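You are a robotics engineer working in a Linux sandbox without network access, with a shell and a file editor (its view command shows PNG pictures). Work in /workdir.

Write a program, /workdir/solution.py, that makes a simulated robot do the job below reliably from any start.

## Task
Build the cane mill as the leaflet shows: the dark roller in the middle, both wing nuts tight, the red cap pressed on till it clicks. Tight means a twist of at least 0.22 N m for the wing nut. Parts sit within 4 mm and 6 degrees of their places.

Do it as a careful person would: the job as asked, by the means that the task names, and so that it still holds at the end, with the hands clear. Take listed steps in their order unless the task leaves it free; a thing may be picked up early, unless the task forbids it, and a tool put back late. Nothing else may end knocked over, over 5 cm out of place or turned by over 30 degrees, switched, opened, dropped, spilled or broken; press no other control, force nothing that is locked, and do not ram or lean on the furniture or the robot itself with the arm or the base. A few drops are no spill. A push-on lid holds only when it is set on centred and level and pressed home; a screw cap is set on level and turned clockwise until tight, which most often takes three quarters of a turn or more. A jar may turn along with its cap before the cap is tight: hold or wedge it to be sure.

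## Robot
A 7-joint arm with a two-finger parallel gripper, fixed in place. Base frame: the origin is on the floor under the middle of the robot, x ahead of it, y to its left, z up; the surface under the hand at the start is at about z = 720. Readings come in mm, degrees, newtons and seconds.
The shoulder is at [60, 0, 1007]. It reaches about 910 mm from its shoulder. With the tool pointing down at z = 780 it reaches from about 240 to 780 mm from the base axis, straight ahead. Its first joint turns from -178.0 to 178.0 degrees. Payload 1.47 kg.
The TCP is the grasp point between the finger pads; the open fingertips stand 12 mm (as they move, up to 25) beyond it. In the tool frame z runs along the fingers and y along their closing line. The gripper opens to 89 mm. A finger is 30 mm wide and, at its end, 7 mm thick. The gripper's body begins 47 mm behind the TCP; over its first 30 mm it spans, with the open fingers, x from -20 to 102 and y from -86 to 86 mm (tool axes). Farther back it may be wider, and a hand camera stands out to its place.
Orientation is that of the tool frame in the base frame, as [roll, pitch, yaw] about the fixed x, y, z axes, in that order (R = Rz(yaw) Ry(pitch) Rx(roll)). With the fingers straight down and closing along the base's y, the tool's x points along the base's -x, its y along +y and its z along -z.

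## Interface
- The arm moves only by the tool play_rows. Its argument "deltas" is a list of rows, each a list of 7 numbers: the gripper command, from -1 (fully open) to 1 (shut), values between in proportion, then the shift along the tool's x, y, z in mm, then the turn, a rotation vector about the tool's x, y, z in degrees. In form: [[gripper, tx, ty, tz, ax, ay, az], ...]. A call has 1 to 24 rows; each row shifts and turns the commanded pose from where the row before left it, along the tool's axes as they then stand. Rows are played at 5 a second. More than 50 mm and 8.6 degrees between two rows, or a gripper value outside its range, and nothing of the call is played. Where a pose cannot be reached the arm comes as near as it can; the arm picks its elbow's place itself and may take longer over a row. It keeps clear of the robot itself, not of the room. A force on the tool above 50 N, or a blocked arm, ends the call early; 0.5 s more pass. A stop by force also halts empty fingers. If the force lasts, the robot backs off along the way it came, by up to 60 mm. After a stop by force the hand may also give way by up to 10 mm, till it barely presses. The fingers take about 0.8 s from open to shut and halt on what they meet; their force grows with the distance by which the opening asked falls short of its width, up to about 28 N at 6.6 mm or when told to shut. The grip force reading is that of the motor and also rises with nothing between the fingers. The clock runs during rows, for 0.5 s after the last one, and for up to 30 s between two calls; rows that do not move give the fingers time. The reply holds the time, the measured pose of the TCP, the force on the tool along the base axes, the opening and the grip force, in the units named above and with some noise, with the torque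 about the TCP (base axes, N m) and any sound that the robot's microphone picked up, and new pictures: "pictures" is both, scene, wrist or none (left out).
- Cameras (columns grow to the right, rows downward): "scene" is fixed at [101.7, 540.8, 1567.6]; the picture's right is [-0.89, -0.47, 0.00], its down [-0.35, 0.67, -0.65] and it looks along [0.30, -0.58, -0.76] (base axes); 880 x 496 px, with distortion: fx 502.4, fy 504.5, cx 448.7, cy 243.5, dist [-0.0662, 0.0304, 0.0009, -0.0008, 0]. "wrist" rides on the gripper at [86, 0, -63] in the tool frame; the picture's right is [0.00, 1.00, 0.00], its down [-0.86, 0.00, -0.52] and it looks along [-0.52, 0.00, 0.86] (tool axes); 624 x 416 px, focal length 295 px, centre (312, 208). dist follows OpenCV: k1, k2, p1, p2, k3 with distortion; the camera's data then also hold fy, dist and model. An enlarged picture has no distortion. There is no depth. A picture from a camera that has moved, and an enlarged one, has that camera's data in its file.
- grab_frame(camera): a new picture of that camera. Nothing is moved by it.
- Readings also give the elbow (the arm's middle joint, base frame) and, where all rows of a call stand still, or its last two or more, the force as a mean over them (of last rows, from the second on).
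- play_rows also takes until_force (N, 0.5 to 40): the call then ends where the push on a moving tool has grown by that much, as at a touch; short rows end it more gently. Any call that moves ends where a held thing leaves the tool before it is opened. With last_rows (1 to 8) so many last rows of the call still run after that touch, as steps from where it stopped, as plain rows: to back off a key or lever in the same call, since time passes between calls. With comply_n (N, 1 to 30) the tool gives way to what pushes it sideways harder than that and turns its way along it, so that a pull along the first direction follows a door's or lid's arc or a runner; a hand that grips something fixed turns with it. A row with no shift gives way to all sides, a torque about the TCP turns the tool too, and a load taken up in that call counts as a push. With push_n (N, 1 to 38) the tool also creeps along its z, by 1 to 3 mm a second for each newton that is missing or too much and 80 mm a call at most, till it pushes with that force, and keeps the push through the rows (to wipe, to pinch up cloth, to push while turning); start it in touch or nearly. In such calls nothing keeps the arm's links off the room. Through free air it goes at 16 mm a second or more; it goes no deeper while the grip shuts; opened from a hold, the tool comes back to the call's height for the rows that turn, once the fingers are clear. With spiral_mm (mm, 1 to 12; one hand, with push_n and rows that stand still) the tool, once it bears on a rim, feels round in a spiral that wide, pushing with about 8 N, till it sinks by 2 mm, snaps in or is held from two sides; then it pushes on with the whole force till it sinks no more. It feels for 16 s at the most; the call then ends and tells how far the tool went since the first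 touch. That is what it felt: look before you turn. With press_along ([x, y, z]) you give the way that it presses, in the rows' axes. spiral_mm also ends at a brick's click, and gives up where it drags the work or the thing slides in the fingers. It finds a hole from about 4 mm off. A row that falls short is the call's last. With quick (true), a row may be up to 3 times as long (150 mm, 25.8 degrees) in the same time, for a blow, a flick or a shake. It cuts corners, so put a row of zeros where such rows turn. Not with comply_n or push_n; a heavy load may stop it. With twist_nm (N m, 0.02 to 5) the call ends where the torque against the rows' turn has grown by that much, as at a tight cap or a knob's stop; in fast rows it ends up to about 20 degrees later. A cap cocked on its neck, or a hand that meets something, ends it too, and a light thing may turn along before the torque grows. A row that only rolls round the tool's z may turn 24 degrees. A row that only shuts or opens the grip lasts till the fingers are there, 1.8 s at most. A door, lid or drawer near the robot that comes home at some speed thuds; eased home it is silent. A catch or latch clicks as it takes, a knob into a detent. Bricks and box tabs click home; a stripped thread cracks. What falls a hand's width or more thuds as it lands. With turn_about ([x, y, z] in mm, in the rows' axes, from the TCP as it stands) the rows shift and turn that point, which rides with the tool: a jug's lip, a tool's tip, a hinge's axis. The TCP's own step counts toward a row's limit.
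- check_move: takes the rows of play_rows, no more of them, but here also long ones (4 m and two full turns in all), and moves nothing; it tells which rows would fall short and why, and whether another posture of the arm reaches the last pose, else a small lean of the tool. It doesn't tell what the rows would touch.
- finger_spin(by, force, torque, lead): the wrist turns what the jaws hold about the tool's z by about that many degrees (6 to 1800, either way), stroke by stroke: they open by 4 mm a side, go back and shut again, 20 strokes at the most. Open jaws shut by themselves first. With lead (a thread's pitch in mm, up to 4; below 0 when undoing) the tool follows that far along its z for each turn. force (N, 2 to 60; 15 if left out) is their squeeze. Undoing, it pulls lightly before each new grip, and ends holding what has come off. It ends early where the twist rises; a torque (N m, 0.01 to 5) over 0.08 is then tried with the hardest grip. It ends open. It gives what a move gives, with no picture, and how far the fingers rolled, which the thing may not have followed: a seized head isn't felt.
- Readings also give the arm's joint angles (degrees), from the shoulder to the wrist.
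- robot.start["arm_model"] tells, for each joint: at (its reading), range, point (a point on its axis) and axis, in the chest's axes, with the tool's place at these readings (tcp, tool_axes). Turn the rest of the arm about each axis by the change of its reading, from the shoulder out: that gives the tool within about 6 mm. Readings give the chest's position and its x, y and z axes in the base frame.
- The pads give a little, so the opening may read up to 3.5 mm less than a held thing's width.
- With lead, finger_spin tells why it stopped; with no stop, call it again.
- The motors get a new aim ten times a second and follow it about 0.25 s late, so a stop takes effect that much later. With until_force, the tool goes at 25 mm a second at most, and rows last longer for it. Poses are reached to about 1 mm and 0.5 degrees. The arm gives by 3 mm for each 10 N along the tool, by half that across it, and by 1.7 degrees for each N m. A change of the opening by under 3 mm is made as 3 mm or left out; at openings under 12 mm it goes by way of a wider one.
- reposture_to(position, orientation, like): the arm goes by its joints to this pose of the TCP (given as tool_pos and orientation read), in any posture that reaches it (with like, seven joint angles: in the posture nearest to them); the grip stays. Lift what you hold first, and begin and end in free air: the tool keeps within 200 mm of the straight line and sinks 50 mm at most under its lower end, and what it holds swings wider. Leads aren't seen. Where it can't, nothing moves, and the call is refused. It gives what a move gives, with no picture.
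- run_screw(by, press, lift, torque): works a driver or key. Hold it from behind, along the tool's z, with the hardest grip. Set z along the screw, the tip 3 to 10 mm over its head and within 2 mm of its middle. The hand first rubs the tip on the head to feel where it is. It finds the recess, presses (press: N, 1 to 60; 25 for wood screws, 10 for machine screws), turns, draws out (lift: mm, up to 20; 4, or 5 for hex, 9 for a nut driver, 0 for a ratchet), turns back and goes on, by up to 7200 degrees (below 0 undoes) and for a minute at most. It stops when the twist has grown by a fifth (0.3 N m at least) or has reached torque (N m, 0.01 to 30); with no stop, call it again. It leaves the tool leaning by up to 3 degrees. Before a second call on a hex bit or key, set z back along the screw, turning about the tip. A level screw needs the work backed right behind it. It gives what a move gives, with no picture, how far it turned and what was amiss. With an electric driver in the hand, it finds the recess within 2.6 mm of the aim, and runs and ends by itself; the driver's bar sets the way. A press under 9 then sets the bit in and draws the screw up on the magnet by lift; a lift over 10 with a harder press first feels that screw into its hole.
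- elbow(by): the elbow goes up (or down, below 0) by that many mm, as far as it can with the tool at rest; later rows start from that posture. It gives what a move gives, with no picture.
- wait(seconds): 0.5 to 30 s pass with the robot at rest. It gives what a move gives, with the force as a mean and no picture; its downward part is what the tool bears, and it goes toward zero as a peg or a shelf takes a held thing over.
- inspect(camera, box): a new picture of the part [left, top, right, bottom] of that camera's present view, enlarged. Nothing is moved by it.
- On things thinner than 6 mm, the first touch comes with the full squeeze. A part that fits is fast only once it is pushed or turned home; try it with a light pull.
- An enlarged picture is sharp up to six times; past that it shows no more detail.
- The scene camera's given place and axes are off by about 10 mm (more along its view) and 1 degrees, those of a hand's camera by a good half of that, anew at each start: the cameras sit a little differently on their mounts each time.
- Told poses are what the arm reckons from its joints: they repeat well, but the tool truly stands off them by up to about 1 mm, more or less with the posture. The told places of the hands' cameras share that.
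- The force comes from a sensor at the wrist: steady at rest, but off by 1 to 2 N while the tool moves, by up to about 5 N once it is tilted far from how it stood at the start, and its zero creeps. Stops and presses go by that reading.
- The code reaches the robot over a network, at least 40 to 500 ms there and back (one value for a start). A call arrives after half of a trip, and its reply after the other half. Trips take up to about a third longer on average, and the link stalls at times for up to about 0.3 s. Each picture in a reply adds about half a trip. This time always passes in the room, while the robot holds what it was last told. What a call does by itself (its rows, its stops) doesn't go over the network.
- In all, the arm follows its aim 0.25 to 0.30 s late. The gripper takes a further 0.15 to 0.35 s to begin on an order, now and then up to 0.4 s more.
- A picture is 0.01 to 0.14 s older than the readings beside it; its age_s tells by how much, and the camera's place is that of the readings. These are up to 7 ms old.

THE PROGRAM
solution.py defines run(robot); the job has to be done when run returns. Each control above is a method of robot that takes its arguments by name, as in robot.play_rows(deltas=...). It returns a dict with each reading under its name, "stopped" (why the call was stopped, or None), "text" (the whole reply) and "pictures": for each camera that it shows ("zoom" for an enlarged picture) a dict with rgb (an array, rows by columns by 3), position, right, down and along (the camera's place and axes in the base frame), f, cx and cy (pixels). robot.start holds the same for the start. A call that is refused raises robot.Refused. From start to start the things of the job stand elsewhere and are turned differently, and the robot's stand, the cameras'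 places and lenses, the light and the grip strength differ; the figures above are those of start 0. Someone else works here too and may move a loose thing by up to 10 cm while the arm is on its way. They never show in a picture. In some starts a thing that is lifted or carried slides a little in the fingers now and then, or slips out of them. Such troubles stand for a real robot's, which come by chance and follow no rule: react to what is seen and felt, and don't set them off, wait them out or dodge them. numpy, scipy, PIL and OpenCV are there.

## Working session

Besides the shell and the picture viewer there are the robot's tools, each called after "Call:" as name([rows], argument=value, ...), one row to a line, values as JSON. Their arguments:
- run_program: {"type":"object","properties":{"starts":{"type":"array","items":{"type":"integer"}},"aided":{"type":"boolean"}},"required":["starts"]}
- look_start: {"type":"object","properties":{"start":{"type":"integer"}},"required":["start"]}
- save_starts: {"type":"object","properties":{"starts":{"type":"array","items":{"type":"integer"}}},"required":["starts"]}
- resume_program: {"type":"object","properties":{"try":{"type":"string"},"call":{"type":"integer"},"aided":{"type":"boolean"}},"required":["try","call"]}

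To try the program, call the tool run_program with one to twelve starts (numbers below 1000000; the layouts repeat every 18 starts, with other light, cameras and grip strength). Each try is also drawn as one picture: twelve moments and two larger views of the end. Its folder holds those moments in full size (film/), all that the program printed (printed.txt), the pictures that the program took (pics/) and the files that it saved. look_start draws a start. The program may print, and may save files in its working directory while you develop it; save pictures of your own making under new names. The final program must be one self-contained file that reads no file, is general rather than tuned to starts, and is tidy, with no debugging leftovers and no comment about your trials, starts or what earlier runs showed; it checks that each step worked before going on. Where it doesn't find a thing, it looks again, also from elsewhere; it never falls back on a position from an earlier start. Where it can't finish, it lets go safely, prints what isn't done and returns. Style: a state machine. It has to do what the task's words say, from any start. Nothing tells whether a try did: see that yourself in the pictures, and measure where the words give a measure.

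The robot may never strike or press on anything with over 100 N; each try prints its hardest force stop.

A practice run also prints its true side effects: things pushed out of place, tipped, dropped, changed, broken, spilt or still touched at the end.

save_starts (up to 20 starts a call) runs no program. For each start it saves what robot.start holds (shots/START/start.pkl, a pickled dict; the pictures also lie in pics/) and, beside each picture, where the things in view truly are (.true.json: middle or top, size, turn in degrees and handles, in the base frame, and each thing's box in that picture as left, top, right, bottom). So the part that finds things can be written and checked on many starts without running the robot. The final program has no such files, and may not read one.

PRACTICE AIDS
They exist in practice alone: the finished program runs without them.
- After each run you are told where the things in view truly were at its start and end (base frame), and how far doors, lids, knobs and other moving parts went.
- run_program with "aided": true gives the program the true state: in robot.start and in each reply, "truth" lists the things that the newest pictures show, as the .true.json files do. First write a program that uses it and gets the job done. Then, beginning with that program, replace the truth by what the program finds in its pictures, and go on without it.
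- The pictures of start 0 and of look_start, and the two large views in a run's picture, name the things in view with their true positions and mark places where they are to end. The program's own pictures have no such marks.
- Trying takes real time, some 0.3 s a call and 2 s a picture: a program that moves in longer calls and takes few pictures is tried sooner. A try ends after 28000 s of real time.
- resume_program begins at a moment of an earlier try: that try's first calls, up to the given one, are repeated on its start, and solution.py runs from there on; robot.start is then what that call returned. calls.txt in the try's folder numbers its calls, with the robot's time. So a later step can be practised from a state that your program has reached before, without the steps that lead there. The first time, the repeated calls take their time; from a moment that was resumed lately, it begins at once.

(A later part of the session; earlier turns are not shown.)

```bash
cd /workdir/dev; cat src/45_planning.py
```

```text
# --------------------------------------------------------------------------------------
# Planning: where the hand fits, and how to hold a part
# --------------------------------------------------------------------------------------

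HOVER = 90.0            # the hand comes straight down on a part from this height
STEEPEST = 61.0         # the most that the tool may lean
LEAN_COST = 0.06        # for each degree


@dataclass(eq=False)
class Hold:
    """A way to hold a part: the tool's pose in the part's frame."""
    grip: Grip
    tool: np.ndarray
    cost: float
    straight: bool          # fit to build the part in with
    rough: bool = False     # the part may turn anyhow as the fingers shut


@dataclass(eq=False)
class Way:
    """How the tool leaves a pose: straight up to a corner, and on to a pose over everything."""
    corner: np.ndarray
    top: np.ndarray
    joints: np.ndarray      # at the top


@dataclass(eq=False)
class Plan:
    """Take a thing with the tool at pick, and let go of it with the tool at drop."""
    thing: Thing
    hold: Hold
    pick: np.ndarray
    opening: float
    drop: np.ndarray
    cost: float


@functools.lru_cache(maxsize=None)
def holds(kind):
    found = []
    swings = [0, 180] + [s * t for s in SIDES for t in (10, 20, 33, 45, 57, 70, 80, 90, 105, 123, 135, 150)]
    for rank, grip in enumerate(kind.grips):
        inward = -UP if grip.across[2] == 0 else Y
        frame = np.c_[np.cross(grip.across, inward), grip.across, inward]
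        phases = range(0, kind.period or 1, 15 if grip.round else 180)
        for phase, swing, bite, side in itertools.product(phases, swings, grip.bites, (0, 6, -6, 11, -11)):
            if side == 0 or swing % 90:
                tool = (pose(grip.at, turn(UP * phase) @ frame @ turn(Y * swing))
                        @ pose((side, 0, bite - fingertip(grip.width))))
                cost = 2 * min(rank, 1) + 0.4 * (grip.bites[0] - bite) + 0.15 * abs(side)
                straight = rank < 2 and abs(swing) <= 45 if kind is STRAINERS else rank == swing == 0
                found.append(Hold(grip, tool, cost, straight))
    return found


def copies(T, period):
    """The poses that come to the same for a thing with this period."""
    return [T @ pose(yaw=yaw) for yaw in range(0, 360, period or 15)]


def leans(hold, places):
    """How far the tool leans with a hold on a part at each place; endless if it is too far or too low."""
    upward = (places @ hold.tool)[:, 2]
    angles = np.degrees(np.arccos(np.clip(-upward[:, 2], -1, 1)))
    lowest = (upward[:, :3] @ finger_shape(hold.grip.width).corners.T).min(1) + upward[:, 3]
    return np.where((angles < STEEPEST) & (lowest > TABLE + 1.1), angles, np.inf)


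def relief(things):
    """The level of the things' tops in each cell of the map."""
    levels, cells = np.full((len(MAP_Y), len(MAP_X)), TABLE), np.dstack(np.meshgrid(MAP_X, MAP_Y))
    for T, solid in ((t.pose, solid) for t in things for solid in t.kind.shape.solids):
        corners, normals = apply(T, solid.corners), solid.faces[0] @ T[:3, :3].T
        under = cells_in(cv2.convexHull(np.float32(corners[:, :2]))[:, 0])
        roof = np.c_[normals, solid.faces[1] + normals @ T[:3, 3]][normals[:, 2] > 0.3]
        tops = ((roof[:, 3] - cells[under] @ roof[:, :2].T) / roof[:, 2]).min(1)
        levels[under] = np.maximum(levels[under], tops)
    return levels


class World:
    """The things on the table, and the room that they leave for the arm."""

    def __init__(self, kinematics):
        self.kinematics, self.things, self.table = kinematics, [], None
        self.failed_holds = []
        self.picks = {}         # by thing and hold, as far as they have been worked out

    def all(self, kind):
        return [t for t in self.things if t.kind is kind]

    def loose(self, kind=None):
        return [t for t in self.things if t.kind.grips and not t.built_in and kind in (None, t.kind)]

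    def movable(self):
        return [t for t in self.things if not t.built_in and t.kind not in (MILL, SHEET)]

    def missing(self):
        return [k for k in LOOSE_KINDS if len(self.all(k)) < k.count]

    def without(self, *things):
        return [t for t in self.things if t not in things]

    @staticmethod
    def clearance(body, things, most):
        return min([most] + [gap(body, t.body, most) for t in things])

    def posture(self, tools, near, margin):
        """Joint angles for poses that follow each other, with the wrist and forearm clear; or None."""
        near = self.kinematics.solve(tools[:1])[0][0] if near is None else near
        angles, joints, reached = self.kinematics.solve(tools, near, margin)
        swirls = np.abs(np.diff(angles, axis=0)).max(initial=0) > 45        # as where the wrist is straight
        if not reached.all() or swirls and margin >= 1:
            return None
        line = np.vstack([np.r_[np.linspace(j[3], j[5], 12), np.linspace(j[5], apply(tool, UP * -190), 5)]
                          for j, tool in zip(joints, tools)])
        room = 65 + 10 * margin
        if line[:, 2].min() < TABLE + room or any(
                t.kind.shape.nearest(apply(inverse(t.pose), line), room) < room for t in self.things):
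            return None
        return angles

    def ceiling(self):
        """The level over which the arm may go by its joints, sinking as it may."""
        return max([TABLE + 160] + [heights(t.body)[1] for t in self.things if t.kind is not SHEET]) + 65

    def vantage(self, point, out, left):
        """A tool pose over everything from which the camera sees a point, looking so far out and left."""
        azimuth, radius = polar_of(pose(point))[:2]
        z = self.ceiling() + 20
        out = np.clip(out, *np.degrees(np.arctan2((radius - 620, radius - 400), z + 95 - point[2])))
        tool = polar_pose(azimuth, 0, 0, 31 + out, left, 0)
        camera = tool @ NOMINAL_HAND_EYE
        tool = shifted(tool, point - camera[:3, 3])
        return shifted(tool, camera[:3, 2] * (z - tool[2, 3]) / camera[2, 2])

    def way_up(self, tool, rise, things, load=None, near=None, margin=1.0):
        """A way from a pose, straight up by rise at least; load is a body in the tool's frame.

        Plans keep a margin, which may be given up when they are carried out.
        """
        bodies = [(finger_shape(40.0), pose()), (hand_shape(FULL_OPENING), pose())] + [load] * bool(load)
        full = max(rise, self.ceiling() - min(heights((shape, tool @ T))[0] for shape, T in bodies))
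        azimuth, radius, z, *attitude = polar_of(tool)
        radii = sorted({float(np.clip(radius, 300, 600)), 600, 540, 470, 400}, key=lambda r: abs(r - radius))
        for r, up in itertools.product(radii, (full, (full + rise) / 2, rise)):
            corner, top = shifted(tool, UP * up), polar_pose(azimuth, r, z + full, *attitude)
            angles = self.posture([tool, *between(tool, corner, 60), *between(corner, top, 60)], near, margin)
            if angles is not None and all(self.clearance((shape, at @ T), things, 12) >= 7 + 5 * margin
                                          for at in between(corner, top, 20) for shape, T in bodies):
                return Way(corner, top, angles[-1])
        return None

    def low_way(self, start, end, things, load, sag):
        """The lowest way from start to end that keeps over the things; None if the arm cannot follow any.

        The load, a body in the tool's frame, is given room to slide down by sag.
        """
        ground, ways = ndimage.maximum_filter(relief(things), 13) + 12, []
        hand = np.vstack([finger_shape(40.0).samples, hand_shape(60.0).samples])

        def level_for(T):
            points = np.vstack([apply(T, hand), apply(T @ load[1], load[0].samples) - UP * sag])
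            cells = (points[:, 1::-1] - (MAP_Y[0], MAP_X[0])).T / CELL
            return T[2, 3] + (ndimage.map_coordinates(ground, cells, order=0, mode="nearest") - points[:, 2]).max()

        for radius in (np.inf, 580, 500, 420):      # straight on, or by way of places nearer to the robot
            course = [start]
            for azimuth, out, *rest in map(polar_of, (start, end)):
                course += round_about(course[-1], polar_pose(azimuth, min(out, radius), *rest))
            course += round_about(course[-1], end)
            levels = ndimage.maximum_filter1d([level_for(T) for T in course], 3)
            levels = np.minimum(np.maximum.accumulate(levels), np.maximum.accumulate(levels[::-1])[::-1])
            path = between(start, shifted(start, UP * 20), 10)
            for T in (*(shifted(T, UP * (level - T[2, 3])) for T, level in zip(course, levels)), end):
                path += between(path[-1], T, 32)
            ways.append(path)
        for path in sorted(ways, key=lambda way: sum((T[2, 3] - TABLE) ** 2 for T in way)):
            if (all(gap((hand_shape(60.0), T), (ROBOT_COLUMN, pose()), 25) >= 25 for T in path)
                    and self.posture(path, self.kinematics.solve(path)[0], 0.5) is not None):
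                return path
        return None

    def crowding(self, tool, openings, part, things):
        """A cost for how tight it is for the hand round a part (a body) and over it; None if it does not fit."""
        fixed = [t for t in things if t.built_in or t.kind is MILL]
        loose = [t for t in things if t not in fixed]
        hand, cost = hand_shape(max(openings)), 0.0
        if heights((hand, tool))[0] < TABLE + 6 or gap((hand, tool), (ROBOT_COLUMN, pose()), 30) < 30:
            return None
        if gap((hand, tool), part, 4) < 4 or gap((finger_shape(min(openings) + 3), tool), part, 0.3) < 0.3:
            return None
        limits = [(hand, fixed, 3, 20), (hand, loose, 4, 20)]
        for fingers in map(finger_shape, openings):
            limits += [(fingers, fixed, 0.8, 4), (fingers, loose, 1.5, 8)]
            if heights((fingers, tool))[0] < TABLE + 1.1:
                return None
        for shape, near, least, ample in limits:
            room = self.clearance((shape, tool), near, ample)
            if room < least:
                return None
            cost += 2 * (1 - room / ample) ** 2
        for z in range(15, 200, 20):
            if any(self.clearance((shape, shifted(tool, UP * z)), near, least) < least
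                   for shape, near, least, _ in limits):
                return None
        return cost

    def best_pose(self, kind, hold, places, things, plays, rise):
        """The cheapest (cost, tool, opening) for a hold on a part at one of the places, or None."""
        costs = LEAN_COST * leans(hold, places)
        places, costs = places[np.isfinite(costs)], costs[np.isfinite(costs)]
        if not len(places):
            return None
        tools = places @ hold.tool
        q, _, reached = self.kinematics.solve(tools)
        costs += (q[:, 6] / 150) ** 4 + 2 * (np.abs(q[:, 5]) < 12) + np.where(reached, 0, np.inf)
        best, budget, load = None, np.inf, (kind.shape, inverse(hold.tool))
        for k, (rank, play) in itertools.product(np.argsort(costs), enumerate(plays)):
            if costs[k] + rank < budget:
                openings = hold.grip.width, min(hold.grip.width + 2 * play, FULL_OPENING)
                tight = self.crowding(tools[k], openings, (kind.shape, places[k]), things)
                if tight is None or costs[k] + rank + tight >= budget:
                    continue
                if self.way_up(tools[k], rise, things, load):
                    best = costs[k] + rank + tight, tools[k], openings[1]
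                    budget = best[0] - 0.3
                else:
                    costs[k] = np.inf
        return best

    def can_take(self, kind, T, things):
        sources = np.array(copies(T, kind.period))
        return any(self.best_pose(kind, hold, sources, things, (4,), HOVER) for hold in holds(kind) if hold.grip.lifts)

    def transfer(self, thing, places, rise=HOVER, straight=False, budget=30.0):
        """The cheapest plan that takes a thing to one of the places, or None."""
        kind, others, best = thing.kind, self.without(thing), None
        sources, places = np.array(copies(thing.pose, kind.period)), np.array(places)
        costs = {hold: hold.cost + 3 * self.failed_holds.count(hold)
                 for hold in holds(kind) if (hold.straight if straight else hold.grip.lifts)}
        least = {hold: cost + LEAN_COST * (leans(hold, sources).min() + leans(hold, places).min())
                 for hold, cost in costs.items()}
        for hold in sorted(least, key=least.get):
            if least[hold] >= budget:
                break
            if (thing, hold) not in self.picks:
                self.picks[thing, hold] = self.best_pose(kind, hold, sources, others, (8, 4), HOVER)
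            pick = self.picks[thing, hold]
            drop = pick and self.best_pose(kind, hold, places, others, (3.5,), rise)
            if drop and costs[hold] + pick[0] + drop[0] < budget:
                best = Plan(thing, hold, pick[1], pick[2], drop[1], costs[hold] + pick[0] + drop[0])
                budget = best.cost - 0.5
        return best

    def slide(self, thing):
        """A plan that slides a thing along the table to where it can be lifted, or None."""
        kind, others = thing.kind, self.without(thing)
        sources, room = np.array(copies(thing.pose, kind.period)), self.clearance(thing.body, others, 6) - 1
        picks = [(hold, self.best_pose(kind, hold, sources, others, (8, 4), HOVER)) for hold in holds(kind)
                 if not hold.grip.lifts and not hold.tool[0, 2] and hold not in self.failed_holds]
        picks = sorted(((hold, *pick) for hold, pick in picks if pick), key=lambda p: p[0].cost + p[1])[:6]
        for distance, (x, y) in itertools.product((30, 60, 100, 150) if picks else (), circle(1, sides=12)):
            path = [np.array([x, y, 0]) * d for d in range(10, distance + 1, 10)]
            bodies = [(kind.shape, shifted(thing.pose, d)) for d in path]
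            if (min(self.clearance(body, others, 6) for body in bodies) > room
                    and self.from_edge(thing.middle + path[-1]) > 50 and self.can_take(kind, bodies[-1][1], others)):
                for hold, cost, tool, opening in picks:
                    if self.way_up(shifted(tool, path[-1]), HOVER, others) and None not in (
                            self.crowding(shifted(tool, d), (hold.grip.width, opening), body, others)
                            for d, body in zip(path, bodies)):
                        return Plan(thing, hold, tool, opening, shifted(tool, path[-1]), cost)
        return None

    def grabs(self, thing):
        """(cost, width, tool pose) for all the ways to shut the fingers on what stands out of a thing."""
        points = apply(thing.pose, thing.kind.shape.samples) - thing.middle
        chance = np.random.default_rng(len(self.failed_holds))      # another choice after each failure
        for yaw, lean, cant in itertools.product(range(0, 360, 15), range(-60, 61, 15), (0, 15, -15)):
            R = turn(UP * yaw) @ turn((cant, lean, 0)) @ TOOL_DOWN
            x, y, z = (points @ R).T
            for side, bite in itertools.product((0, 6, -6, 11, -11), (6, 2, -2, -6)):
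                span = y[(np.abs(x - side) < 15) & (z < bite)]
                if len(span) > 10 and z.min() < bite - 4 and np.ptp(span) < FULL_OPENING - 6:
                    width = float(np.ceil(np.ptp(span)))
                    at = thing.middle + R @ (side, (span.min() + span.max()) / 2, bite - fingertip(width))
                    yield (LEAN_COST * abs(lean) + 0.1 * (abs(cant) + abs(side)) - 0.25 * bite + 0.03 * width
                           + 0.3 * (np.ptp(y) - width) + chance.uniform(0, 1)), width, pose(at, R)

    def grab(self, thing):
        """A plan that takes a thing out of a tight place anyhow, or None."""
        shape, others = thing.kind.shape, self.without(thing)
        obstacles = np.vstack([apply(t.pose, t.kind.shape.samples) for t in others])
        obstacles = obstacles[np.linalg.norm(obstacles - thing.middle, axis=1) < 220]
        for cost, width, tool in sorted(self.grabs(thing), key=lambda grab: grab[0]):
            hold = Hold(Grip(tuple(shape.middle), width, ()), inverse(thing.pose) @ tool, cost, False, True)
            near = apply(inverse(tool), obstacles)
            if (finger_shape(width + 5).nearest(near, 1) > 0.8 and hand_shape(width + 5).nearest(near, 4) > 3
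                    and self.crowding(tool, (width, width + 5), thing.body, others) is not None
                    and self.way_up(tool, HOVER, others, (shape, inverse(hold.tool)))):
                return Plan(thing, hold, tool, width + 5, tool, cost)
        return None

    def from_edge(self, point):
        return cv2.pointPolygonTest(np.float32(self.table), tuple(point[:2]), True)

    def free_spots(self, thing, most=4):
        """Places on the table with much room round them, well within reach."""
        spots = np.array([polar_pose(azimuth, radius, TABLE, 0, 0, 0)[:3, 3]
                          for azimuth in range(-66, 67, 3) for radius in range(350, 620, 20)])
        inside = np.array([self.from_edge(spot) for spot in spots])
        room = np.min([cKDTree(apply(t.pose, t.kind.shape.samples)[:, :2]).query(spots[:, :2])[0]
                       for t in self.without(thing)], axis=0)
        score = np.minimum(np.minimum(room, inside), 140) - 0.05 * np.linalg.norm(spots - thing.middle, axis=1)
        score -= 0.15 * np.abs(np.linalg.norm((spots - SHOULDER)[:, :2], axis=1) - 470)
        score[np.minimum(room, inside - 20) < thing.kind.shape.radius / 2 + 25] = -np.inf
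        chosen = []
        while len(chosen) < most and np.isfinite(score.max()):
            chosen.append(spots[score.argmax()])
            score[np.linalg.norm(spots - chosen[-1], axis=1) < 100] = -np.inf
        return chosen

    def stages(self, thing):
        """Sets of places from which a thing may be easier to build in, the most promising first."""
        kind, shape, spots = thing.kind, thing.kind.shape, self.free_spots(thing)

        def on_table(*ways, towards=-1.0):
            for spot in spots:
                places = [resting(shape, turn(UP * yaw) @ R, *spot[:2]) for yaw in range(0, 360, 15) for R in ways]
                yield [T for T in places if unit((SHOULDER - spot)[:2]) @ T[:2, 2] >= towards]

        def tilted(angle):
            axes = {grip.across for grip in kind.grips if grip.across[2] == 0} | {(int(kind.period > 0), 0, 0)}
            return [turn(np.multiply(axis, s * angle)) for s in SIDES for axis in axes if any(axis)]

        yield from on_table(np.eye(3))
        if kind.rights and thing.tilt > kind.rights:
            yield from on_table(*tilted(kind.rights))
        lying = tilted(90) if kind.period in (0, 90) else tilts(90, -90)
        yield from on_table(*lying, towards=0.6)        # its top to the robot: so it is easiest to stand up
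        yield from on_table(*lying)
        spots = [spot for spot in spots if np.linalg.norm((spot - thing.middle)[:2]) > 60]
        yield from on_table(thing.pose[:3, :3])

    def stands(self, strainer, goals):
        """The stages for a strainer: it does not stand by itself, but from something narrow it can be tipped up."""
        others, level = self.without(strainer), np.array([pose((0, 0, TABLE + 99), R) for R in tilts(90, -90)])
        fitting = [hold for hold in holds(STRAINERS) if hold.straight and leans(hold, level).min() < 50
                   and hold not in self.failed_holds and self.best_pose(STRAINERS, hold, goals, others, (3.5,), HOVER)]
        fitting = sorted(fitting, key=lambda hold: hold.cost)[:6]
        stands = [t for t in self.loose(BUSHES) + self.loose(GEARS) + self.all(BLOCK)
                  if t.tilt < 5 and np.linalg.norm((t.middle - strainer.middle)[:2]) > 30]
        for stand in sorted(stands, key=lambda t: abs(polar_of(t.pose)[1] - 540)):
            places = [resting(STRAINER, turn(UP * yaw) @ turn(X * 90), *stand.middle[:2], heights(stand.body)[1])
                      for yaw in range(0, 360, 30)]
            yield [T for T in places if any(
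                self.best_pose(STRAINERS, hold, np.array(copies(T, 180)), others, (8,), HOVER) for hold in fitting)]

    def trapped(self, newcomer):
        """The loose parts that touch the mill, or could not be taken once a newcomer is built in."""
        mill = [t for t in self.things if t.built_in or t.kind is MILL] + [newcomer]
        return [t for t in self.loose() if gap(t.body, newcomer.body, 200) < 200
                and (self.clearance(t.body, mill, 2) < 2 or not self.can_take(t.kind, t.pose, mill))]

    def plan_for(self, step, goal):
        """A plan that builds a part in, or else one that prepares for that; and which it is."""
        self.picks, parts, best = {}, self.loose(step.kind), None
        places = np.array(copies(shifted(goal, UP * step.release), 0 if step.kind is NUTS else step.kind.period))
        budget = 22 if step.kind is STRAINERS else 14       # past this cost, a part is set down in a better way first
        neighbours = [t for t in self.loose() if t not in parts and self.clearance(t.body, parts, 60) < 60]
        trapped = self.trapped(Thing(step.kind, goal, True))
        for group, last_resort in ((trapped, trapped), (parts, ()), (neighbours, parts)):
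            for part in (t for t in group if t in parts):
                best = self.transfer(part, places, step.entries[0] + 15, True, best.cost if best else budget) or best
            if best:
                return best, True
            stages = [self.stands(t, places) if t.kind is STRAINERS else self.stages(t) for t in group]
            for stage in itertools.zip_longest(*stages):
                for part, spots in zip(group, stage):
                    best = spots and self.transfer(part, spots, budget=best.cost if best else 30) or best
                if best:
                    return best, False
            best = next(filter(None, itertools.chain(map(self.slide, group), map(self.grab, last_resort))), None)
            if best:
                return best, False
        raise Trouble(f"the {step.kind.name} cannot be taken")
```

```bash
cd /workdir/dev; cat plantest.py findtest.py waytest.py lib.py; nproc; free -g
```

```text
exec(open('/workdir/dev/lib.py').read())
np.set_printoptions(precision=0)
def lean(T): return angle_between(T[:3,2],-UP)
def desc(p):
    h=p.hold; return f'g{-1 if h.rough else p.thing.kind.grips.index(h.grip)} hc{h.cost:.1f} c{p.cost:.1f} L{lean(p.pick):.0f}/{lean(p.drop):.0f}'
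def layout(s):
    he,L,table=pickle.load(open(f'survey/found{s}.pkl','rb'))
    st=pickle.load(open(f'/workdir/shots/{s}/start.pkl','rb'))
    w=World(Kinematics(st)); w.table=table
    w.things=[Thing(KINDS[n],T) for n,T in L if n!='leaflet']; mill=w.all(MILL)[0]
    if s!=9: w.things.append(Thing(SHEET,mill.pose@pose((165,-30,0))))
    return w,mill
def settle(p):
    T=p.drop@inverse(p.hold.tool); k=p.thing.kind; t=angle_between(T[:3,2],UP); m=apply(T,k.shape.middle)
    if 1<t<k.rights+1:
        R=turn(unit(np.cross(T[:3,2],UP))*t)@T[:3,:3]; return resting(k.shape,R,*m[:2])
    if k is NUTS and abs(t-90)<1: return resting(k.shape,T[:3,:3]@turn(UP*(19 if abs(T[2,0])<.1 else 0)),*m[:2])
    return T
def do_step(w,mill,step):
    goal=mill.pose@step.place; out=''; t1=time.time()
    for n in range(5):
        try: p,b=w.plan_for(step,goal)
        except Trouble: out+=f' NO PLAN {[(t.middle,round(t.tilt)) for t in w.loose(step.kind)]}'; p=None; break
        if b: out+=f' build {desc(p)}'; break
        T=p.drop@inverse(p.hold.tool); out+=f' {p.thing.middle[:2]}@{p.thing.tilt:.0f}>{angle_between(T[:3,2],UP):.0f} {desc(p)};'; p.thing.pose=settle(p)
    else: out+=' LOOP'
    t=p.thing if p else (w.loose(step.kind)+[Thing(step.kind,goal)])[0]; t.pose=goal if not p or not b else shifted(p.drop@inverse(p.hold.tool),-UP*step.release); t.built_in=True
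    return out+f' {time.time()-t1:.0f}s',n,p
def one(s):
    w,mill=layout(s); out=f'== {s}\n'; t0=time.time()
    for step in leaflet_steps():
        o,n,p=do_step(w,mill,step)
        if VERB or not p or p.cost>6 or n>(step.kind is NUTS) or step.kind is NUTS and s<3: out+=f'  {step.name}:{o}\n'
    return out[:-1]+f'  t={time.time()-t0:.0f}\n'
if __name__=='__main__':
    S=[int(a) for a in sys.argv[1:]]; VERB=len(S)<2
    import multiprocessing as mp
    with mp.Pool(2) as p:
        for o in p.imap(one,S): print(o,end='',flush=True)
exec(open('/workdir/dev/lib.py').read())
def one(s):
    he,L,table=pickle.load(open(f'survey/found{s}.pkl','rb'))
    W=[View(v['pic'],he,88.8) for v in pickle.load(open(f'survey/{s}.pkl','rb'))]
    old=[Thing(KINDS[n],T) for n,T in L]; t=time.time(); hue=table_hue(W); mill=old[0]
    F=Finder(W,hue,[mill,find_leaflet([v for v in W if v.f<1.2*W[0].f],mill)])
    log=[]; rate=F.rate
    def spy(*a,**k): r=rate(*a,**k); log.extend(r); return r
    F.rate=spy
    for k in(STAND,BLOCK,*PARTS): F.find(k,k.count,k.rests if ALL or k in(KINGS,PALES) else k.rests[:1])
    out=f'== {s} t={time.time()-t:.0f}'
    for k in (STAND,BLOCK,*PARTS):
        got=[x for x in F.known if x.kind is k]; sc=[r[0] for r in log if r[1] in got]
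        rej=[r for r in log if r[1].kind is k and not F.clashes(r[1])]
        err=max([min([np.linalg.norm(a.middle-b.middle)+abs(a.tilt-b.tilt)/5 for a in got]+[999]) for b in old if b.kind is k]+[0])
        if len(got)!=k.count or err>4 or min(sc+[1])<.66 or max([r[0] for r in rej]+[0])>.52:
            out+=f' | {k.name} {len(got)}/{k.count} err {err:.0f} min {min(sc+[1]):.2f} rej {max([r[0] for r in rej]+[0]):.2f}'
    import resource; return out+f" mem {resource.getrusage(0).ru_maxrss>>10}"
if __name__=='__main__':
    ALL=sys.argv[1]=='all'; import multiprocessing as mp; cv2.setNumThreads(1)
    with mp.Pool(2) as p:
        for o in p.imap(one,[int(a) for a in sys.argv[2:]]): print(o,flush=True)
exec(open('/workdir/dev/plantest.py').read().split("def one(s)")[0])
def one(s):
    w,mill=layout(s); out=f'== {s} '; t0=time.time(); zs=[]; pf=w.plan_for; worst=99; tw=0
    def spy(step,goal):
        nonlocal out,worst,tw
        p,b=pf(step,goal); others=w.without(p.thing); load=(p.thing.kind.shape,inverse(p.hold.tool))
        h=(step.entries[0]-step.release+20) if b else 20
        t=time.time(); path=w.low_way(p.pick,shifted(p.drop,UP*h),others,load,13); tw=max(tw,time.time()-t)
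        if path is None: out+=f'[{p.thing.kind.name} b{int(b)} L{lean(p.pick):.0f}/{lean(p.drop):.0f} r{polar_of(p.pick)[1]:.0f} s{polar_of(p.pick)[5]:.0f}/{polar_of(p.drop)[5]:.0f}] '
        else:
            zs.extend(heights((load[0],T@load[1]))[0]-TABLE for T in path)
            mid=[T for T in path if min(np.linalg.norm((T-E)[:2,3]) for E in (p.pick,p.drop))>3]
            for T in mid[::2]: worst=min(worst,*(w.clearance(b_,others,30) for b_ in((hand_shape(40.),T),(finger_shape(40.),T),(load[0],T@load[1]))))
        if step.kind is STRAINERS and (not b or p.cost>3): out+=f'STRAINER {b} {desc(p)} '
        return p,b
    w.plan_for=spy
    for step in leaflet_steps(): do_step(w,mill,step)
    return out+f'z med {np.median(zs):.0f} mean {np.mean(zs):.0f} clear {worst:.0f} tw {tw:.1f}\n'
if __name__=='__main__':
    import multiprocessing as mp
    with mp.Pool(3) as p:
        for o in p.imap(one,[int(a) for a in sys.argv[1:]]): print(o,end='',flush=True)
import sys; sys.path.insert(0,'/workdir/dev')
import tk,pickle,json,time,glob,os; G=tk.load(50); globals().update(G)
np.set_printoptions(precision=1,suppress=True,linewidth=170)
KINDS={k.name:k for k in (MILL,SHEET,*LOOSE_KINDS)}
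def unpack(L,he):
    out=[]
    for d in L:
        C=d['tool']@NOMINAL_HAND_EYE
        out.append(View(dict(rgb=cv2.imdecode(d['rgb'],1),f=d['f'],cx=d['centre'][0]+.5,cy=d['centre'][1]+.5,position=C[:3,3],right=C[:3,0],down=C[:3,1],along=C[:3,2]),he,d['opening']))
    return out
def world_of(d):
    w=World(Kinematics(d['start'])); w.things=[Thing(KINDS[n],T,b) for n,T,b in d['things']]; w.table=d['table']; return w
def load(f): return pickle.load(open(glob.glob('/workdir/runs/'+f)[0],'rb'))
def pic_view(run,call,he,opening):
    d=glob.glob(f'/workdir/runs/{run}*')[0]
    call-=sum(1 for l in open(d+'/log.txt') if 'REFUSED' in l and int(l.split()[0])<call)
    calls=[int(l.split()[0]) for l in open(d+'/calls.txt') if l.split() and l.split()[0].isdigit() and l.split()[3] in('inspect','grab_frame')]
    files=sorted((f for f in glob.glob(d+'/pics/*.png') if int(os.path.basename(f).split('_')[0])>0),key=lambda f:int(os.path.basename(f).split('_')[0]))
    assert len(calls)==len(files),(len(calls),len(files))
    f=files[calls.index(call)]; j=json.load(open(f[:-3]+'json')); j['rgb']=cv2.imread(f)[...,::-1].copy()
    return View(j,he,opening)
def snap_before(run,call):
    d=glob.glob(f'/workdir/runs/{run}*')[0]
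    n=max(n for n in (int(os.path.basename(f)[5:-4]) for f in glob.glob(d+'/snap_*.pkl')) if n<=call)
    return pickle.load(open(f'{d}/snap_{n}.pkl','rb'))
def fake_job(d):
    j=Job.__new__(Job); j.world=world_of(d); j.mill=j.world.all(MILL)[0]; j.hue=d['hue']; j.steps=leaflet_steps(); j.built=[j.world.things[i] for i in d['built']]; return j
def draw(view,shape,T,others=(),name='/tmp/o.jpg'):
    im=view.rgb.copy(); p,_=view.outline(shape,T,others,most=3000)
    for u in view.project(apply(T,p)): cv2.circle(im,(int(u[0]*16),int(u[1]*16)),9,(0,255,0),-1,cv2.LINE_AA,4)
    cv2.imwrite(name,im[...,::-1])
2
               total        used        free      shared  buff/cache   available
Mem:               3           0           3           0           0           3
Swap:              0           0           0
```

```bash
cd /workdir/dev; cat src/10_geometry.py src/20_shapes.py src/25_kinds.py
```

```text
"""Builds the cane mill, part by part in the leaflet's order.

Things are found in the pictures of the hand's camera: colours suggest places, and shapes laid on the
pictures' edges give the poses. For each step a hold is planned that leaves room for the hand both where
the part lies and where it goes; a part that lies the wrong way is first set down the right way up.
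Parts go in by feel, and each is looked at again before the next step begins.

The state machine is the class Job at the end of the file.
"""

import enum
import functools
import itertools
from dataclasses import dataclass

import cv2
import numpy as np
from scipy import ndimage
from scipy.optimize import least_squares
from scipy.spatial import cKDTree
from scipy.spatial.transform import Rotation


class Trouble(Exception):
    """A step did not work out."""


# --------------------------------------------------------------------------------------
# Poses (4 x 4 matrices, mm and degrees) and solid shapes
# --------------------------------------------------------------------------------------

X, Y, UP = np.eye(3)


def wrap(angle, period=360.0):
    return (angle + period / 2) % period - period / 2


def unit(v):
    v = np.asarray(v, float)
    return v / np.maximum(np.linalg.norm(v, axis=-1, keepdims=True), 1e-9)


def heading(v):
    return float(np.degrees(np.arctan2(v[1], v[0])))


def angle_between(a, b):
    return float(np.degrees(np.arccos(np.clip(unit(a) @ unit(b), -1, 1))))


def turn(rotvec):
    return Rotation.from_rotvec(np.asarray(rotvec, float), degrees=True).as_matrix()


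def turn_of(R):
    return Rotation.from_matrix(R).as_rotvec(degrees=True)


def pose(p=(0, 0, 0), R=None, yaw=0.0):
    T = np.eye(4)
    T[:3, :3] = turn(UP * yaw) if R is None else R
    T[:3, 3] = p
    return T


def inverse(T):
    return pose(-T[:3, :3].T @ T[:3, 3], T[:3, :3].T)


def apply(T, points):
    return np.asarray(points, float) @ T[:3, :3].T + T[:3, 3]


def shifted(T, by):
    return pose(T[:3, 3] + by, T[:3, :3])


def turned(T, rotvec, about):
    """The pose T turned about a point, both given in T's parent frame."""
    R = turn(rotvec)
    return pose(about + R @ (T[:3, 3] - about), R @ T[:3, :3])


def sphere(count):
    """Directions spread evenly over the sphere."""
    z, a = np.linspace(-1, 1, 2 * count + 1)[1::2], np.arange(count) * np.pi * (3 - np.sqrt(5))
    return np.c_[np.sqrt(1 - z * z) * np.cos(a), np.sqrt(1 - z * z) * np.sin(a), z]


def circle(r, x=0.0, y=0.0, sides=32):
    a = np.arange(sides) * 2 * np.pi / sides
    return np.c_[x + r * np.cos(a), y + r * np.sin(a)]


def rect(x0, x1, y0, y1):
    (x0, x1), (y0, y1) = sorted((x0, x1)), sorted((y0, y1))
    return np.array([[x0, y0], [x1, y0], [x1, y1], [x0, y1]], float)


def square(side):
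    return rect(-side / 2, side / 2, -side / 2, side / 2)


def side_normals(outline):
    d = unit(np.roll(outline, -1, 0) - outline)
    return np.c_[d[:, 1], -d[:, 0], np.zeros(len(d))]


class Solid:
    """A convex, anticlockwise outline drawn out along z, with or without a through hole."""

    def __init__(self, outline, z0, z1, paint, hole=None, frame=np.eye(4)):
        self.outline, self.z0, self.z1 = np.asarray(outline, float), z0, z1
        self.paint, self.hole, self.frame = paint, hole, frame
        self.corners = apply(frame, [(*p, z) for z in (z0, z1) for p in self.outline])
        self.faces = self._planes(self.outline, [(0, 0, 1, z1), (0, 0, -1, -z0)])
        self.hole_faces = None if hole is None else self._planes(hole, [])

    def _planes(self, outline, ends):
        n = side_normals(outline)
        planes = np.array([*np.c_[n, np.sum(n[:, :2] * outline, 1)], *ends])
        n = planes[:, :3] @ self.frame[:3, :3].T
        return n, planes[:, 3] + n @ self.frame[:3, 3]

    def edges(self, spacing):
        """Samples on the edges: rows of point, direction, both faces' normals, sharpness."""
        rows = []
        for outline, sign in ((self.outline, 1), (self.hole, -1)):
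            if outline is None:
                continue
            normals, sharp = sign * side_normals(outline), len(outline) < 12
            for i, (a, b) in enumerate(zip(outline, np.roll(outline, -1, 0))):
                lines = [((*a, self.z1), (*b, self.z1), UP, True),
                         ((*a, self.z0), (*b, self.z0), -UP, True)]
                if sign > 0:
                    lines.append(((*a, self.z0), (*a, self.z1), normals[i - 1], sharp))
                for start, end, other, is_sharp in lines:
                    run = np.subtract(end, start)
                    count = max(1, int(round(np.linalg.norm(run) / spacing)))
                    for t in (np.arange(count) + 0.5) / count:
                        rows.append([*(start + t * run), *unit(run), *normals[i], *other, is_sharp])
        rows = np.array(rows, float)
        for k in range(0, 12, 3):
            rows[:, k:k + 3] = rows[:, k:k + 3] @ self.frame[:3, :3].T
        rows[:, :3] += self.frame[:3, 3]
        return rows

    def blocks(self, points, eye):
        """Which of the points this solid hides from the eye."""
        rays = unit(eye - points)

        def span(normals, offsets):
            rate = rays @ normals.T
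            rate[np.abs(rate) < 1e-9] = 1e-9
            t = (offsets - points @ normals.T) / rate
            return np.where(rate < 0, t, -1e9).max(1), np.where(rate > 0, t, 1e9).min(1)

        enter, leave = span(*self.faces)
        enter = np.maximum(enter, 0.0)
        leave = np.minimum(leave, np.linalg.norm(eye - points, axis=1))
        through = leave - enter
        if self.hole is not None:
            h0, h1 = span(*self.hole_faces)
            through -= np.maximum(0.0, np.minimum(leave, h1) - np.maximum(enter, h0))
        return through > 0.8

    def distance(self, points):
        """Distance of the points from the solid with its hole filled; below 0 inside."""
        d = points @ self.faces[0].T - self.faces[1]
        side, end = d[:, :-2].max(1), d[:, -2:].max(1)
        return np.where((side > 0) & (end > 0), np.hypot(side, end), np.maximum(side, end))


def box(x0, x1, y0, y1, z0, z1, paint):
    return Solid(rect(x0, x1, y0, y1), z0, z1, paint)


def disc(r, z0, z1, paint, bore=None, x=0.0, y=0.0):
    return Solid(circle(r, x, y), z0, z1, paint, None if bore is None else circle(bore, x, y))


class Shape:
    """A rigid thing made of solids."""

    def __init__(self, solids, spacing=2.0):
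        self.solids, self.spacing = solids, spacing
        self.corners = np.vstack([s.corners for s in solids])
        self.middle = (self.corners.min(0) + self.corners.max(0)) / 2
        self.radius = float(np.linalg.norm(self.corners - self.middle, axis=1).max())

    def edges(self):
        """The solids' edge samples, less those that lie in a joint between two solids."""
        rows = np.vstack([s.edges(self.spacing) for s in self.solids])
        p, n1, n2 = rows[:, :3], rows[:, 6:9], rows[:, 9:12]
        free = [self.distance(p + 0.3 * (a * n1 + b * n2), holes=True) > 0
                for a, b in ((1, 1), (1, -1), (-1, 1))]
        seam = free[0] & (free[1] != free[2]) | ~free[0] & ~free[1] & ~free[2]
        return rows[~seam | (rows[:, 12] == 0) & free[0]]

    def samples(self):
        """Points a few mm apart on the edges."""
        points = self.edges[:, :3]
        return points[np.unique(np.round(points / 3.5), axis=0, return_index=True)[1]]

    def filling(self):
        """Some points inside."""
        points = np.random.default_rng(0).uniform(self.corners.min(0), self.corners.max(0), (2000, 3))
        return points[self.distance(points, holes=True) < 0][:100]

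    def nearest(self, points, most):
        """The least distance of the points from the shape, counted up to most."""
        half = np.ptp(self.corners, axis=0) / 2
        points = points[np.all(np.abs(points - self.middle) < half + most, axis=1)]
        return min(most, self.distance(points).min()) if len(points) else most

    def distance(self, points, holes=False):
        nearest = np.full(len(points), 1e9)
        for s in self.solids:
            d = s.distance(points)
            if holes and s.hole is not None:
                d = np.maximum(d, -(points @ s.hole_faces[0].T - s.hole_faces[1]).max(1))
            nearest = np.minimum(nearest, d)
        return nearest

    def hides(self, points, eye):
        rays = unit(eye - points)
        near = np.linalg.norm(np.cross(self.middle - points, rays), axis=1) < self.radius
        hidden = np.zeros(len(points), bool)
        for s in self.solids:
            todo = np.flatnonzero(near & ~hidden)
            if not len(todo):
                break
            hidden[todo] = s.blocks(points[todo], eye)
        return hidden

    def seen_edges(self, eye):
        """Indices of the edge samples that show from the eye (in the shape's own frame)."""
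        e = self.edges
        rays = eye - e[:, :3]
        a, b = np.sum(rays * e[:, 6:9], 1) > 0, np.sum(rays * e[:, 9:12], 1) > 0
        index = np.flatnonzero(np.where(e[:, 12] > 0, a | b, a != b))
        lifted = e[index, :3] + 0.1 * (e[index, 6:9] + e[index, 9:12])
        return index[~self.hides(lifted, eye)]

    def sketches(self):
        """Directions to look from, and for each a few of the edge samples that show from there."""
        directions = sphere(300)
        seen = [self.seen_edges(self.middle + 400 * d) for d in directions]
        return cKDTree(directions), self.edges[[s[np.linspace(0, len(s) - 1, 70).astype(int)] for s in seen], :6]


def gap(a, b, most):
    """The distance between two bodies, each a (shape, pose), counted up to most."""
    (first, second), T = (a[0], b[0]), inverse(b[1]) @ a[1]
    if np.linalg.norm(apply(T, first.middle) - second.middle) > first.radius + second.radius + most:
        return most
    return min(second.nearest(apply(T, first.samples), most),
               first.nearest(apply(inverse(T), second.samples), most))


def heights(body):
    """The lowest and the highest level of a body."""
    z = apply(body[1], body[0].corners)[:, 2]
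    return z.min(), z.max()


# --------------------------------------------------------------------------------------
# The kit, the hand and what else stands on the table
# --------------------------------------------------------------------------------------

TABLE = 720.0
SOCKET_PITCH, STUD_Y, SLOT_X = 51.0, 106.0, -49.5
FLOOR, BOSS = 25.7, 44.2        # the levels of the base's tray and of the bosses in it
RACK_HOLES = (-78.0, 0.0, 78.0)
SIDES = (1, -1)


def base_shape():
    """x points away from the spout, y along the row of sockets."""
    solids = [box(-62, 62, -150, 150, 0, 12.5, "plate"), box(-52, 52, -130, 130, 12.5, FLOOR, "red"),
              box(47, 52, -130, 130, FLOOR, 40.7, "red"), box(-87, -52, -22, 22, 22.7, FLOOR, "red")]
    solids += [disc(18, FLOOR, BOSS, "red", bore=11, y=k * SOCKET_PITCH) for k in (-1, 0, 1)]
    for s in SIDES:
        solids += [box(-52, 47, s * 125, s * 130, FLOOR, 40.7, "red"),
                   box(-52, -47, s * 28, s * 125, FLOOR, 40.7, "red"),
                   box(-87, -57.9, s * 18, s * 22, FLOOR, 34.7, "red"),
                   box(SLOT_X - 8.4, SLOT_X + 8.4, s * 22.8, s * 28, FLOOR, 46.7, "red"),
                   box(SLOT_X - 8.4, SLOT_X - 2.6, s * 18, s * 22.8, FLOOR, 46.7, "red"),
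                   box(SLOT_X + 2.6, SLOT_X + 8.4, s * 18, s * 22.8, FLOOR, 46.7, "red"),
                   disc(14, FLOOR, BOSS, "red", y=s * STUD_Y), disc(4, BOSS, 142.7, "steel", y=s * STUD_Y)]
    return Shape(solids)


def roller_shape(paint, square_top, pin_top=None):
    solids = [disc(24, 22, 82, paint), disc(7, 0, 22, "steel"), disc(7, 82, 107, "steel"),
              Solid(square(9.6), 107, square_top, "steel")]
    return Shape(solids + ([disc(3.4, square_top, pin_top, "steel")] if pin_top else []), 1.5)


def beam_shape():
    return Shape([disc(21, 0, 12, "red", bore=11, x=k * SOCKET_PITCH) for k in (-1, 0, 1)]
                 + [disc(15, 0, 12, "red", bore=4.5, x=s * STUD_Y) for s in SIDES]
                 + [box(s * a, s * b, -13.7, 13.7, 0, 12, "red")
                    for s in SIDES for a, b in ((15, 36), (66, 100))])


def gear_shape():
    tooth = [(18.9, -3.5), (25, -2.7), (28.7, -1.2), (28.7, 1.2), (25, 2.7), (18.9, 3.5)]
    return Shape([Solid(circle(19.9), 0, 11.6, "yellow", square(10.2)),
                  Solid(circle(13.4), 11.6, 22, "yellow", square(10.2))]
                 + [Solid(tooth, 0, 11.6, "yellow", frame=pose(yaw=30 * k)) for k in range(12)], 1.5)


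def nut_shape():
    wing = [(7, 2.6), (16.6, 7.8), (21.6, 17), (21, 22), (18.7, 24.3), (12.4, 24.2), (7, 12.4)]
    return Shape([disc(9.3, 0, 12.8, "steel", bore=4.2)]
                 + [Solid(wing, -2.5, 2.5, "steel", frame=pose(yaw=a) @ pose(R=turn(X * 90)))
                    for a in (0, 180)], 1.0)


def grille_shape():
    """The strainer as it shows from close by, with the slits near its foot."""
    bars = [(3.5 * k - 1.05, 3.5 * k + 1.05) for k in range(-4, 5)] + [(s * 15.55, s * 22.3) for s in SIDES]
    return Shape([box(-22.3, 22.3, -1.95, 1.95, *levels, "steel") for levels in ((0, 3), (23, 38))]
                 + [box(*bar, -1.95, 1.95, 3, 23, "steel") for bar in bars], 1.0)


BASE, BEAM, GEAR, NUT = base_shape(), beam_shape(), gear_shape(), nut_shape()
KING, PALE = roller_shape("dark", 145, 156), roller_shape("wood", 132)
SHAFTS = {roller: Shape(roller.solids[2:], 0.7) for roller in (KING, PALE)}
HUB = Shape(GEAR.solids[1:2], 0.7)
BUSH = Shape([disc(15.9, 14.4, 23, "brass", bore=7.9), disc(10.2, 0, 14.4, "brass", bore=7.3)], 1.2)
PILLAR = Shape([disc(12.4, 0, 75, "black", bore=5.0)], 1.5)
CAP = Shape([disc(10.3, 0, 10, "red", bore=3.4), disc(10.3, 10, 12.5, "red"),
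             Solid(square(0.4), 15.6, 16, "red")], 1.0)       # the last is the top of its dome
STRAINER, GRILLE = Shape([box(-22.3, 22.3, -1.95, 1.95, 0, 38, "steel")], 1.0), grille_shape()
CRANK = Shape([Solid(square(24), 0, 16, "black", square(10.2)), box(12, 82, -8.6, 8.6, 7, 15, "black"),
               disc(11, 0, 16, "black", x=88), disc(10.8, 16, 60, "wood", x=88)], 1.5)
HOLDER = Shape([Solid(rect(-32, 32, -18, 18), 0, 16.3, "wood", rect(-24, 24, -3, 3))])
RACK = Shape([Solid(rect(-35, 35, y - 39 + 2 * (y < 0), y + 39 - 2 * (y > 0)), 0, 28, "wood",
                    circle(7.2, 0, y)) for y in RACK_HOLES], 3.0)
LEAFLET = Shape([Solid(rect(0, 302, -208, 208), -3, 0, "paper", frame=pose((0, 0, 8), turn(Y * -60)))], 6.0)
ROBOT_COLUMN = Shape([disc(70, 500, 1090, "paper", x=60)], 10.0)

NOMINAL_HAND_EYE = pose((86.0, 0.0, -63.7), turn((0, -31.14, 0)) @ turn((0, 0, 90)))


def fingertip(opening):
    """How far the fingertips stand beyond the TCP."""
    return float(np.sqrt(55.0 ** 2 - (opening / 2 - 9.0) ** 2) - 29.9)


@functools.lru_cache(maxsize=64)
def finger_shape(opening, grown=0.0):
    """Both fingers, in the tool's frame."""
    tip, inner = fingertip(opening), opening / 2
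    return Shape([solid for s in SIDES for solid in (
        box(-15 - grown, 15 + grown, s * (inner - grown), s * (inner + 7 + grown),
            tip - 40, tip + grown, "black"),
        box(-9 - grown, 9 + grown, s * (inner + 4), s * (inner + 14 + grown),
            tip - 45, tip - 6, "black"),
        box(-15 - grown, 15 + grown, s * (inner + 2), s * (inner + 36), tip - 70, tip - 38, "black"))])


@functools.lru_cache(maxsize=64)
def hand_shape(opening):
    """The hand behind the fingers: knuckles, palm, body and camera."""
    inner = opening / 2
    knuckles = [box(-8, 8, s * (inner + 2), s * max(inner + 42, 56), -100, fingertip(opening) - 60, "black")
                for s in SIDES]
    return Shape(knuckles + [box(*limits, "black") for limits in (
        (-20, 20, -50, 50, -80, -47), (-38, 38, -50, 50, -160, -80), (-52, -27, -17, 17, -120, -80),
        (72, 106, -16, 16, -85, -50), (30, 85, -8, 8, -115, -70))], 4.0)


@dataclass(frozen=True)
class Grip:
    """Where the pads can take a part: round a point, closing along the part's x or y."""
    at: tuple
    width: float
    bites: tuple            # how far the fingertips may reach past that point, best first
    across: tuple = (0, 1, 0)
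    round: bool = False     # whether they may close along any other level line, too
    lifts: bool = True      # else the part may only be slid; with no width, by the fingertips on its face


@dataclass(frozen=True, eq=False)
class Kind:
    name: str
    shape: Shape
    count: int = 1
    period: int = 0         # the turn about its z after which it is the same; 0 if it is round
    rests: tuple = (np.eye(3),)     # how it may lie on the table; the usual way first
    grips: tuple = ()       # the first is the one to build it in with
    rights: float = 0.0     # a tilt from which it falls upright when it is let go
    reversible: bool = False        # whether it is the same upside down

    @property
    def paint(self):
        return self.shape.solids[0].paint


@dataclass(eq=False)
class Thing:
    kind: Kind
    pose: np.ndarray
    built_in: bool = False

    @property
    def body(self):
        return self.kind.shape, self.pose

    @property
    def middle(self):
        return apply(self.pose, self.kind.shape.middle)

    @property
    def tilt(self):
        return angle_between(self.pose[:3, 2], UP)

    def settled(self):
        """Its pose on the table, if that is much like its pose; else its pose."""
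        error = min((self.tilt - angle_between(R[:, 2], UP) for R in self.kind.rests), key=abs)
        R = turn(unit(np.cross(self.pose[:3, 2], UP)) * error) @ self.pose[:3, :3]
        if self.kind is STRAINERS and abs(R[2, 1]) > 0.99:      # on its face
            R = turn(np.degrees(np.cross(R[:, 1] / R[2, 1], UP))) @ R
        T = resting(self.kind.shape, R, *self.middle[:2])
        return T if abs(error) < 8 and abs(apply(T, self.kind.shape.middle)[2] - self.middle[2]) < 3 else self.pose


def tilts(*angles, roll=0.0):
    return tuple(turn(X * angle) @ turn(UP * roll) for angle in angles)


def roller_kind(name, shape, count):
    return Kind(name, shape, count, 90, tilts(0, 90, 75, 60, 45),
                (Grip((0, 0, 122), 9.6, (13,)), Grip((0, 0, 60), 48, (12, 7), round=True)))


NUT_ROLL = 19.0         # how far a lying nut can roll before a wing meets the table

MILL = Kind("base", BASE, period=360)
STAND, SHEET = Kind("rack", RACK, period=180), Kind("leaflet", LEAFLET, period=360)
BLOCK = Kind("strainer holder", HOLDER, period=180)
STRAINER_EDGES = Grip((0, 0, 30), 44.6, (9, 5, 0.7), (1, 0, 0))
STRAINERS = Kind("strainer", STRAINER, 1, 180, tilts(0, 90),
                 (Grip((0, 0, 30), 3.9, (14, 8)), STRAINER_EDGES, Grip((0, 0, 8), 44.6, (0.7,), (1, 0, 0)),
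                  Grip((0, 0, 19), 38, (5, 0.7), (0, 0, 1)),
                  *(Grip((0, 0, 19), 0, (-2.7,), across, lifts=False) for across in ((1, 0, 0), (0, 0, 1)))))
BUSHES = Kind("bush", BUSH, 6, 0, tilts(0, 180, 90, 68),
              (Grip((0, 0, 18.7), 31.8, (12.5, 8, 3), round=True), Grip((0, 0, 4), 20.4, (7, 4), round=True)))
KINGS, PALES = roller_kind("dark roller", KING, 1), roller_kind("pale roller", PALE, 2)
PILLARS = Kind("pillar", PILLAR, 2, 0, tilts(0, 90), (Grip((0, 0, 60), 24.8, (16, 11, 6), round=True),),
               reversible=True)
BEAMS = Kind("head beam", BEAM, 1, 180, tilts(0, 90),
             (Grip((0, 0, 6), 42, (4, 1.5), round=True), Grip((0, 0, 6), 12, (4, -6), (0, 0, 1)),
              *(Grip((s * STUD_Y, 0, 6), 30, (4, 1.5), round=True, lifts=False) for s in SIDES)),
             rights=60, reversible=True)
NUTS = Kind("wing nut", NUT, 2, 180, tilts(90, 0, 118.5) + tilts(90, roll=NUT_ROLL) + tilts(90, roll=-NUT_ROLL),
            (Grip((0, 0, 19), 5, (4.5,)), Grip((0, 0, 19), 43, (8, 5, 3.3), (1, 0, 0)),
             *(Grip((0, 0, 19), 42.6, (8,), tuple(turn(UP * s * NUT_ROLL) @ X)) for s in SIDES),
             Grip((0, 0, 12.1), 24.3, (7, 4), (0, 0, 1))), rights=30)
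GEARS = Kind("gear", GEAR, 3, 90, tilts(0, 180, 90),
             (Grip((0, 0, 18), 26.8, (5, 2), round=True), Grip((0, 0, 6), 57.4, (9, 4, 1.5), round=True)), rights=66)
CRANKS = Kind("crank", CRANK, 1, 360, tilts(0, 90, -90),
              (Grip((0, 0, 8), 24, (5.5,)), Grip((88, 0, 40), 21.6, (9, 5), round=True),
               Grip((0, 0, 8), 16, (9, 5), (0, 0, 1))))
CAPS = Kind("red cap", CAP, 1, 0, tilts(0, 90, 180),
            tuple(Grip((0, 0, z), 20.6, (5.5, 2), round=True) for z in (8.5, 3.5)), rights=45)
# In the order in which they are looked for: what is plain to see first.
LOOSE_KINDS = (STAND, GEARS, BEAMS, CRANKS, PILLARS, KINGS, PALES, BLOCK, BUSHES, CAPS, STRAINERS, NUTS)


def resting(shape, R, x=0.0, y=0.0, level=TABLE):
    """The pose of a shape that rests on a level, turned by R, with its middle over x, y."""
    middle = R @ shape.middle
    return pose((x - middle[0], y - middle[1], level - (shape.corners @ R[2]).min()), R)


@dataclass(frozen=True, eq=False)
class Step:
    """A step of the leaflet."""
    name: str
    kind: Kind
    place: np.ndarray       # in the base's frame
    entries: tuple          # the heights over its place at which the part meets a rim or a tip
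    caught: float = 0.0     # if it goes over a roller's shaft: the height at which it guides that shaft
    release: float = 0.0    # the height at which the fingers have to let go of it
    pressed: float = 0.0    # if it is a push fit: the height from which it can be pressed home


def leaflet_steps():
    rows = (("middle", 0), ("left", 1), ("right", -1))

    def at(row, z):
        """Neighbouring gears mesh when their squares differ by half a tooth."""
        return pose((0, row * SOCKET_PITCH, z), yaw=15 * abs(row))

    return [
        Step("strainer", STRAINERS, pose((SLOT_X, 0, FLOOR), yaw=90), (21,)),
        *(Step(f"{n} lower bush", BUSHES, at(k, 30.4), (14.4,), 0, 10, 14.6) for n, k in rows),
        *(Step(f"{n} roller", PALES if k else KINGS, at(k, 32.3), (22,)) for n, k in rows),
        *(Step(f"{n} pillar", PILLARS, pose((0, k * STUD_Y, BOSS)), (98,)) for n, k in rows[1:]),
        Step("head beam", BEAMS, pose((0, 0, 119.2), yaw=90), (68, 23)),
        *(Step(f"{n} upper bush", BUSHES, at(k, 117.5), (*((46.4,) if k else (70.4, 59.4)), 21.4, 14.4),
               30, 10, 14.6) for n, k in rows),
        *(Step(f"{n} wing nut", NUTS, pose((0, k * STUD_Y, 131.2)), (11.5,)) for n, k in rows[1:]),
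        *(Step(f"{n} gear", GEARS, at(k, 140.5), (23.5, 11.6) if k else (47.5, 36.5), 15)
          for n, k in rows),
        Step("crank", CRANKS, pose((0, 0, 162.5), yaw=180), (25.5, 14.5), 5),
        Step("red cap", CAPS, pose((0, 0, 180.8)), (7.5,), pressed=6.5),
    ]
```

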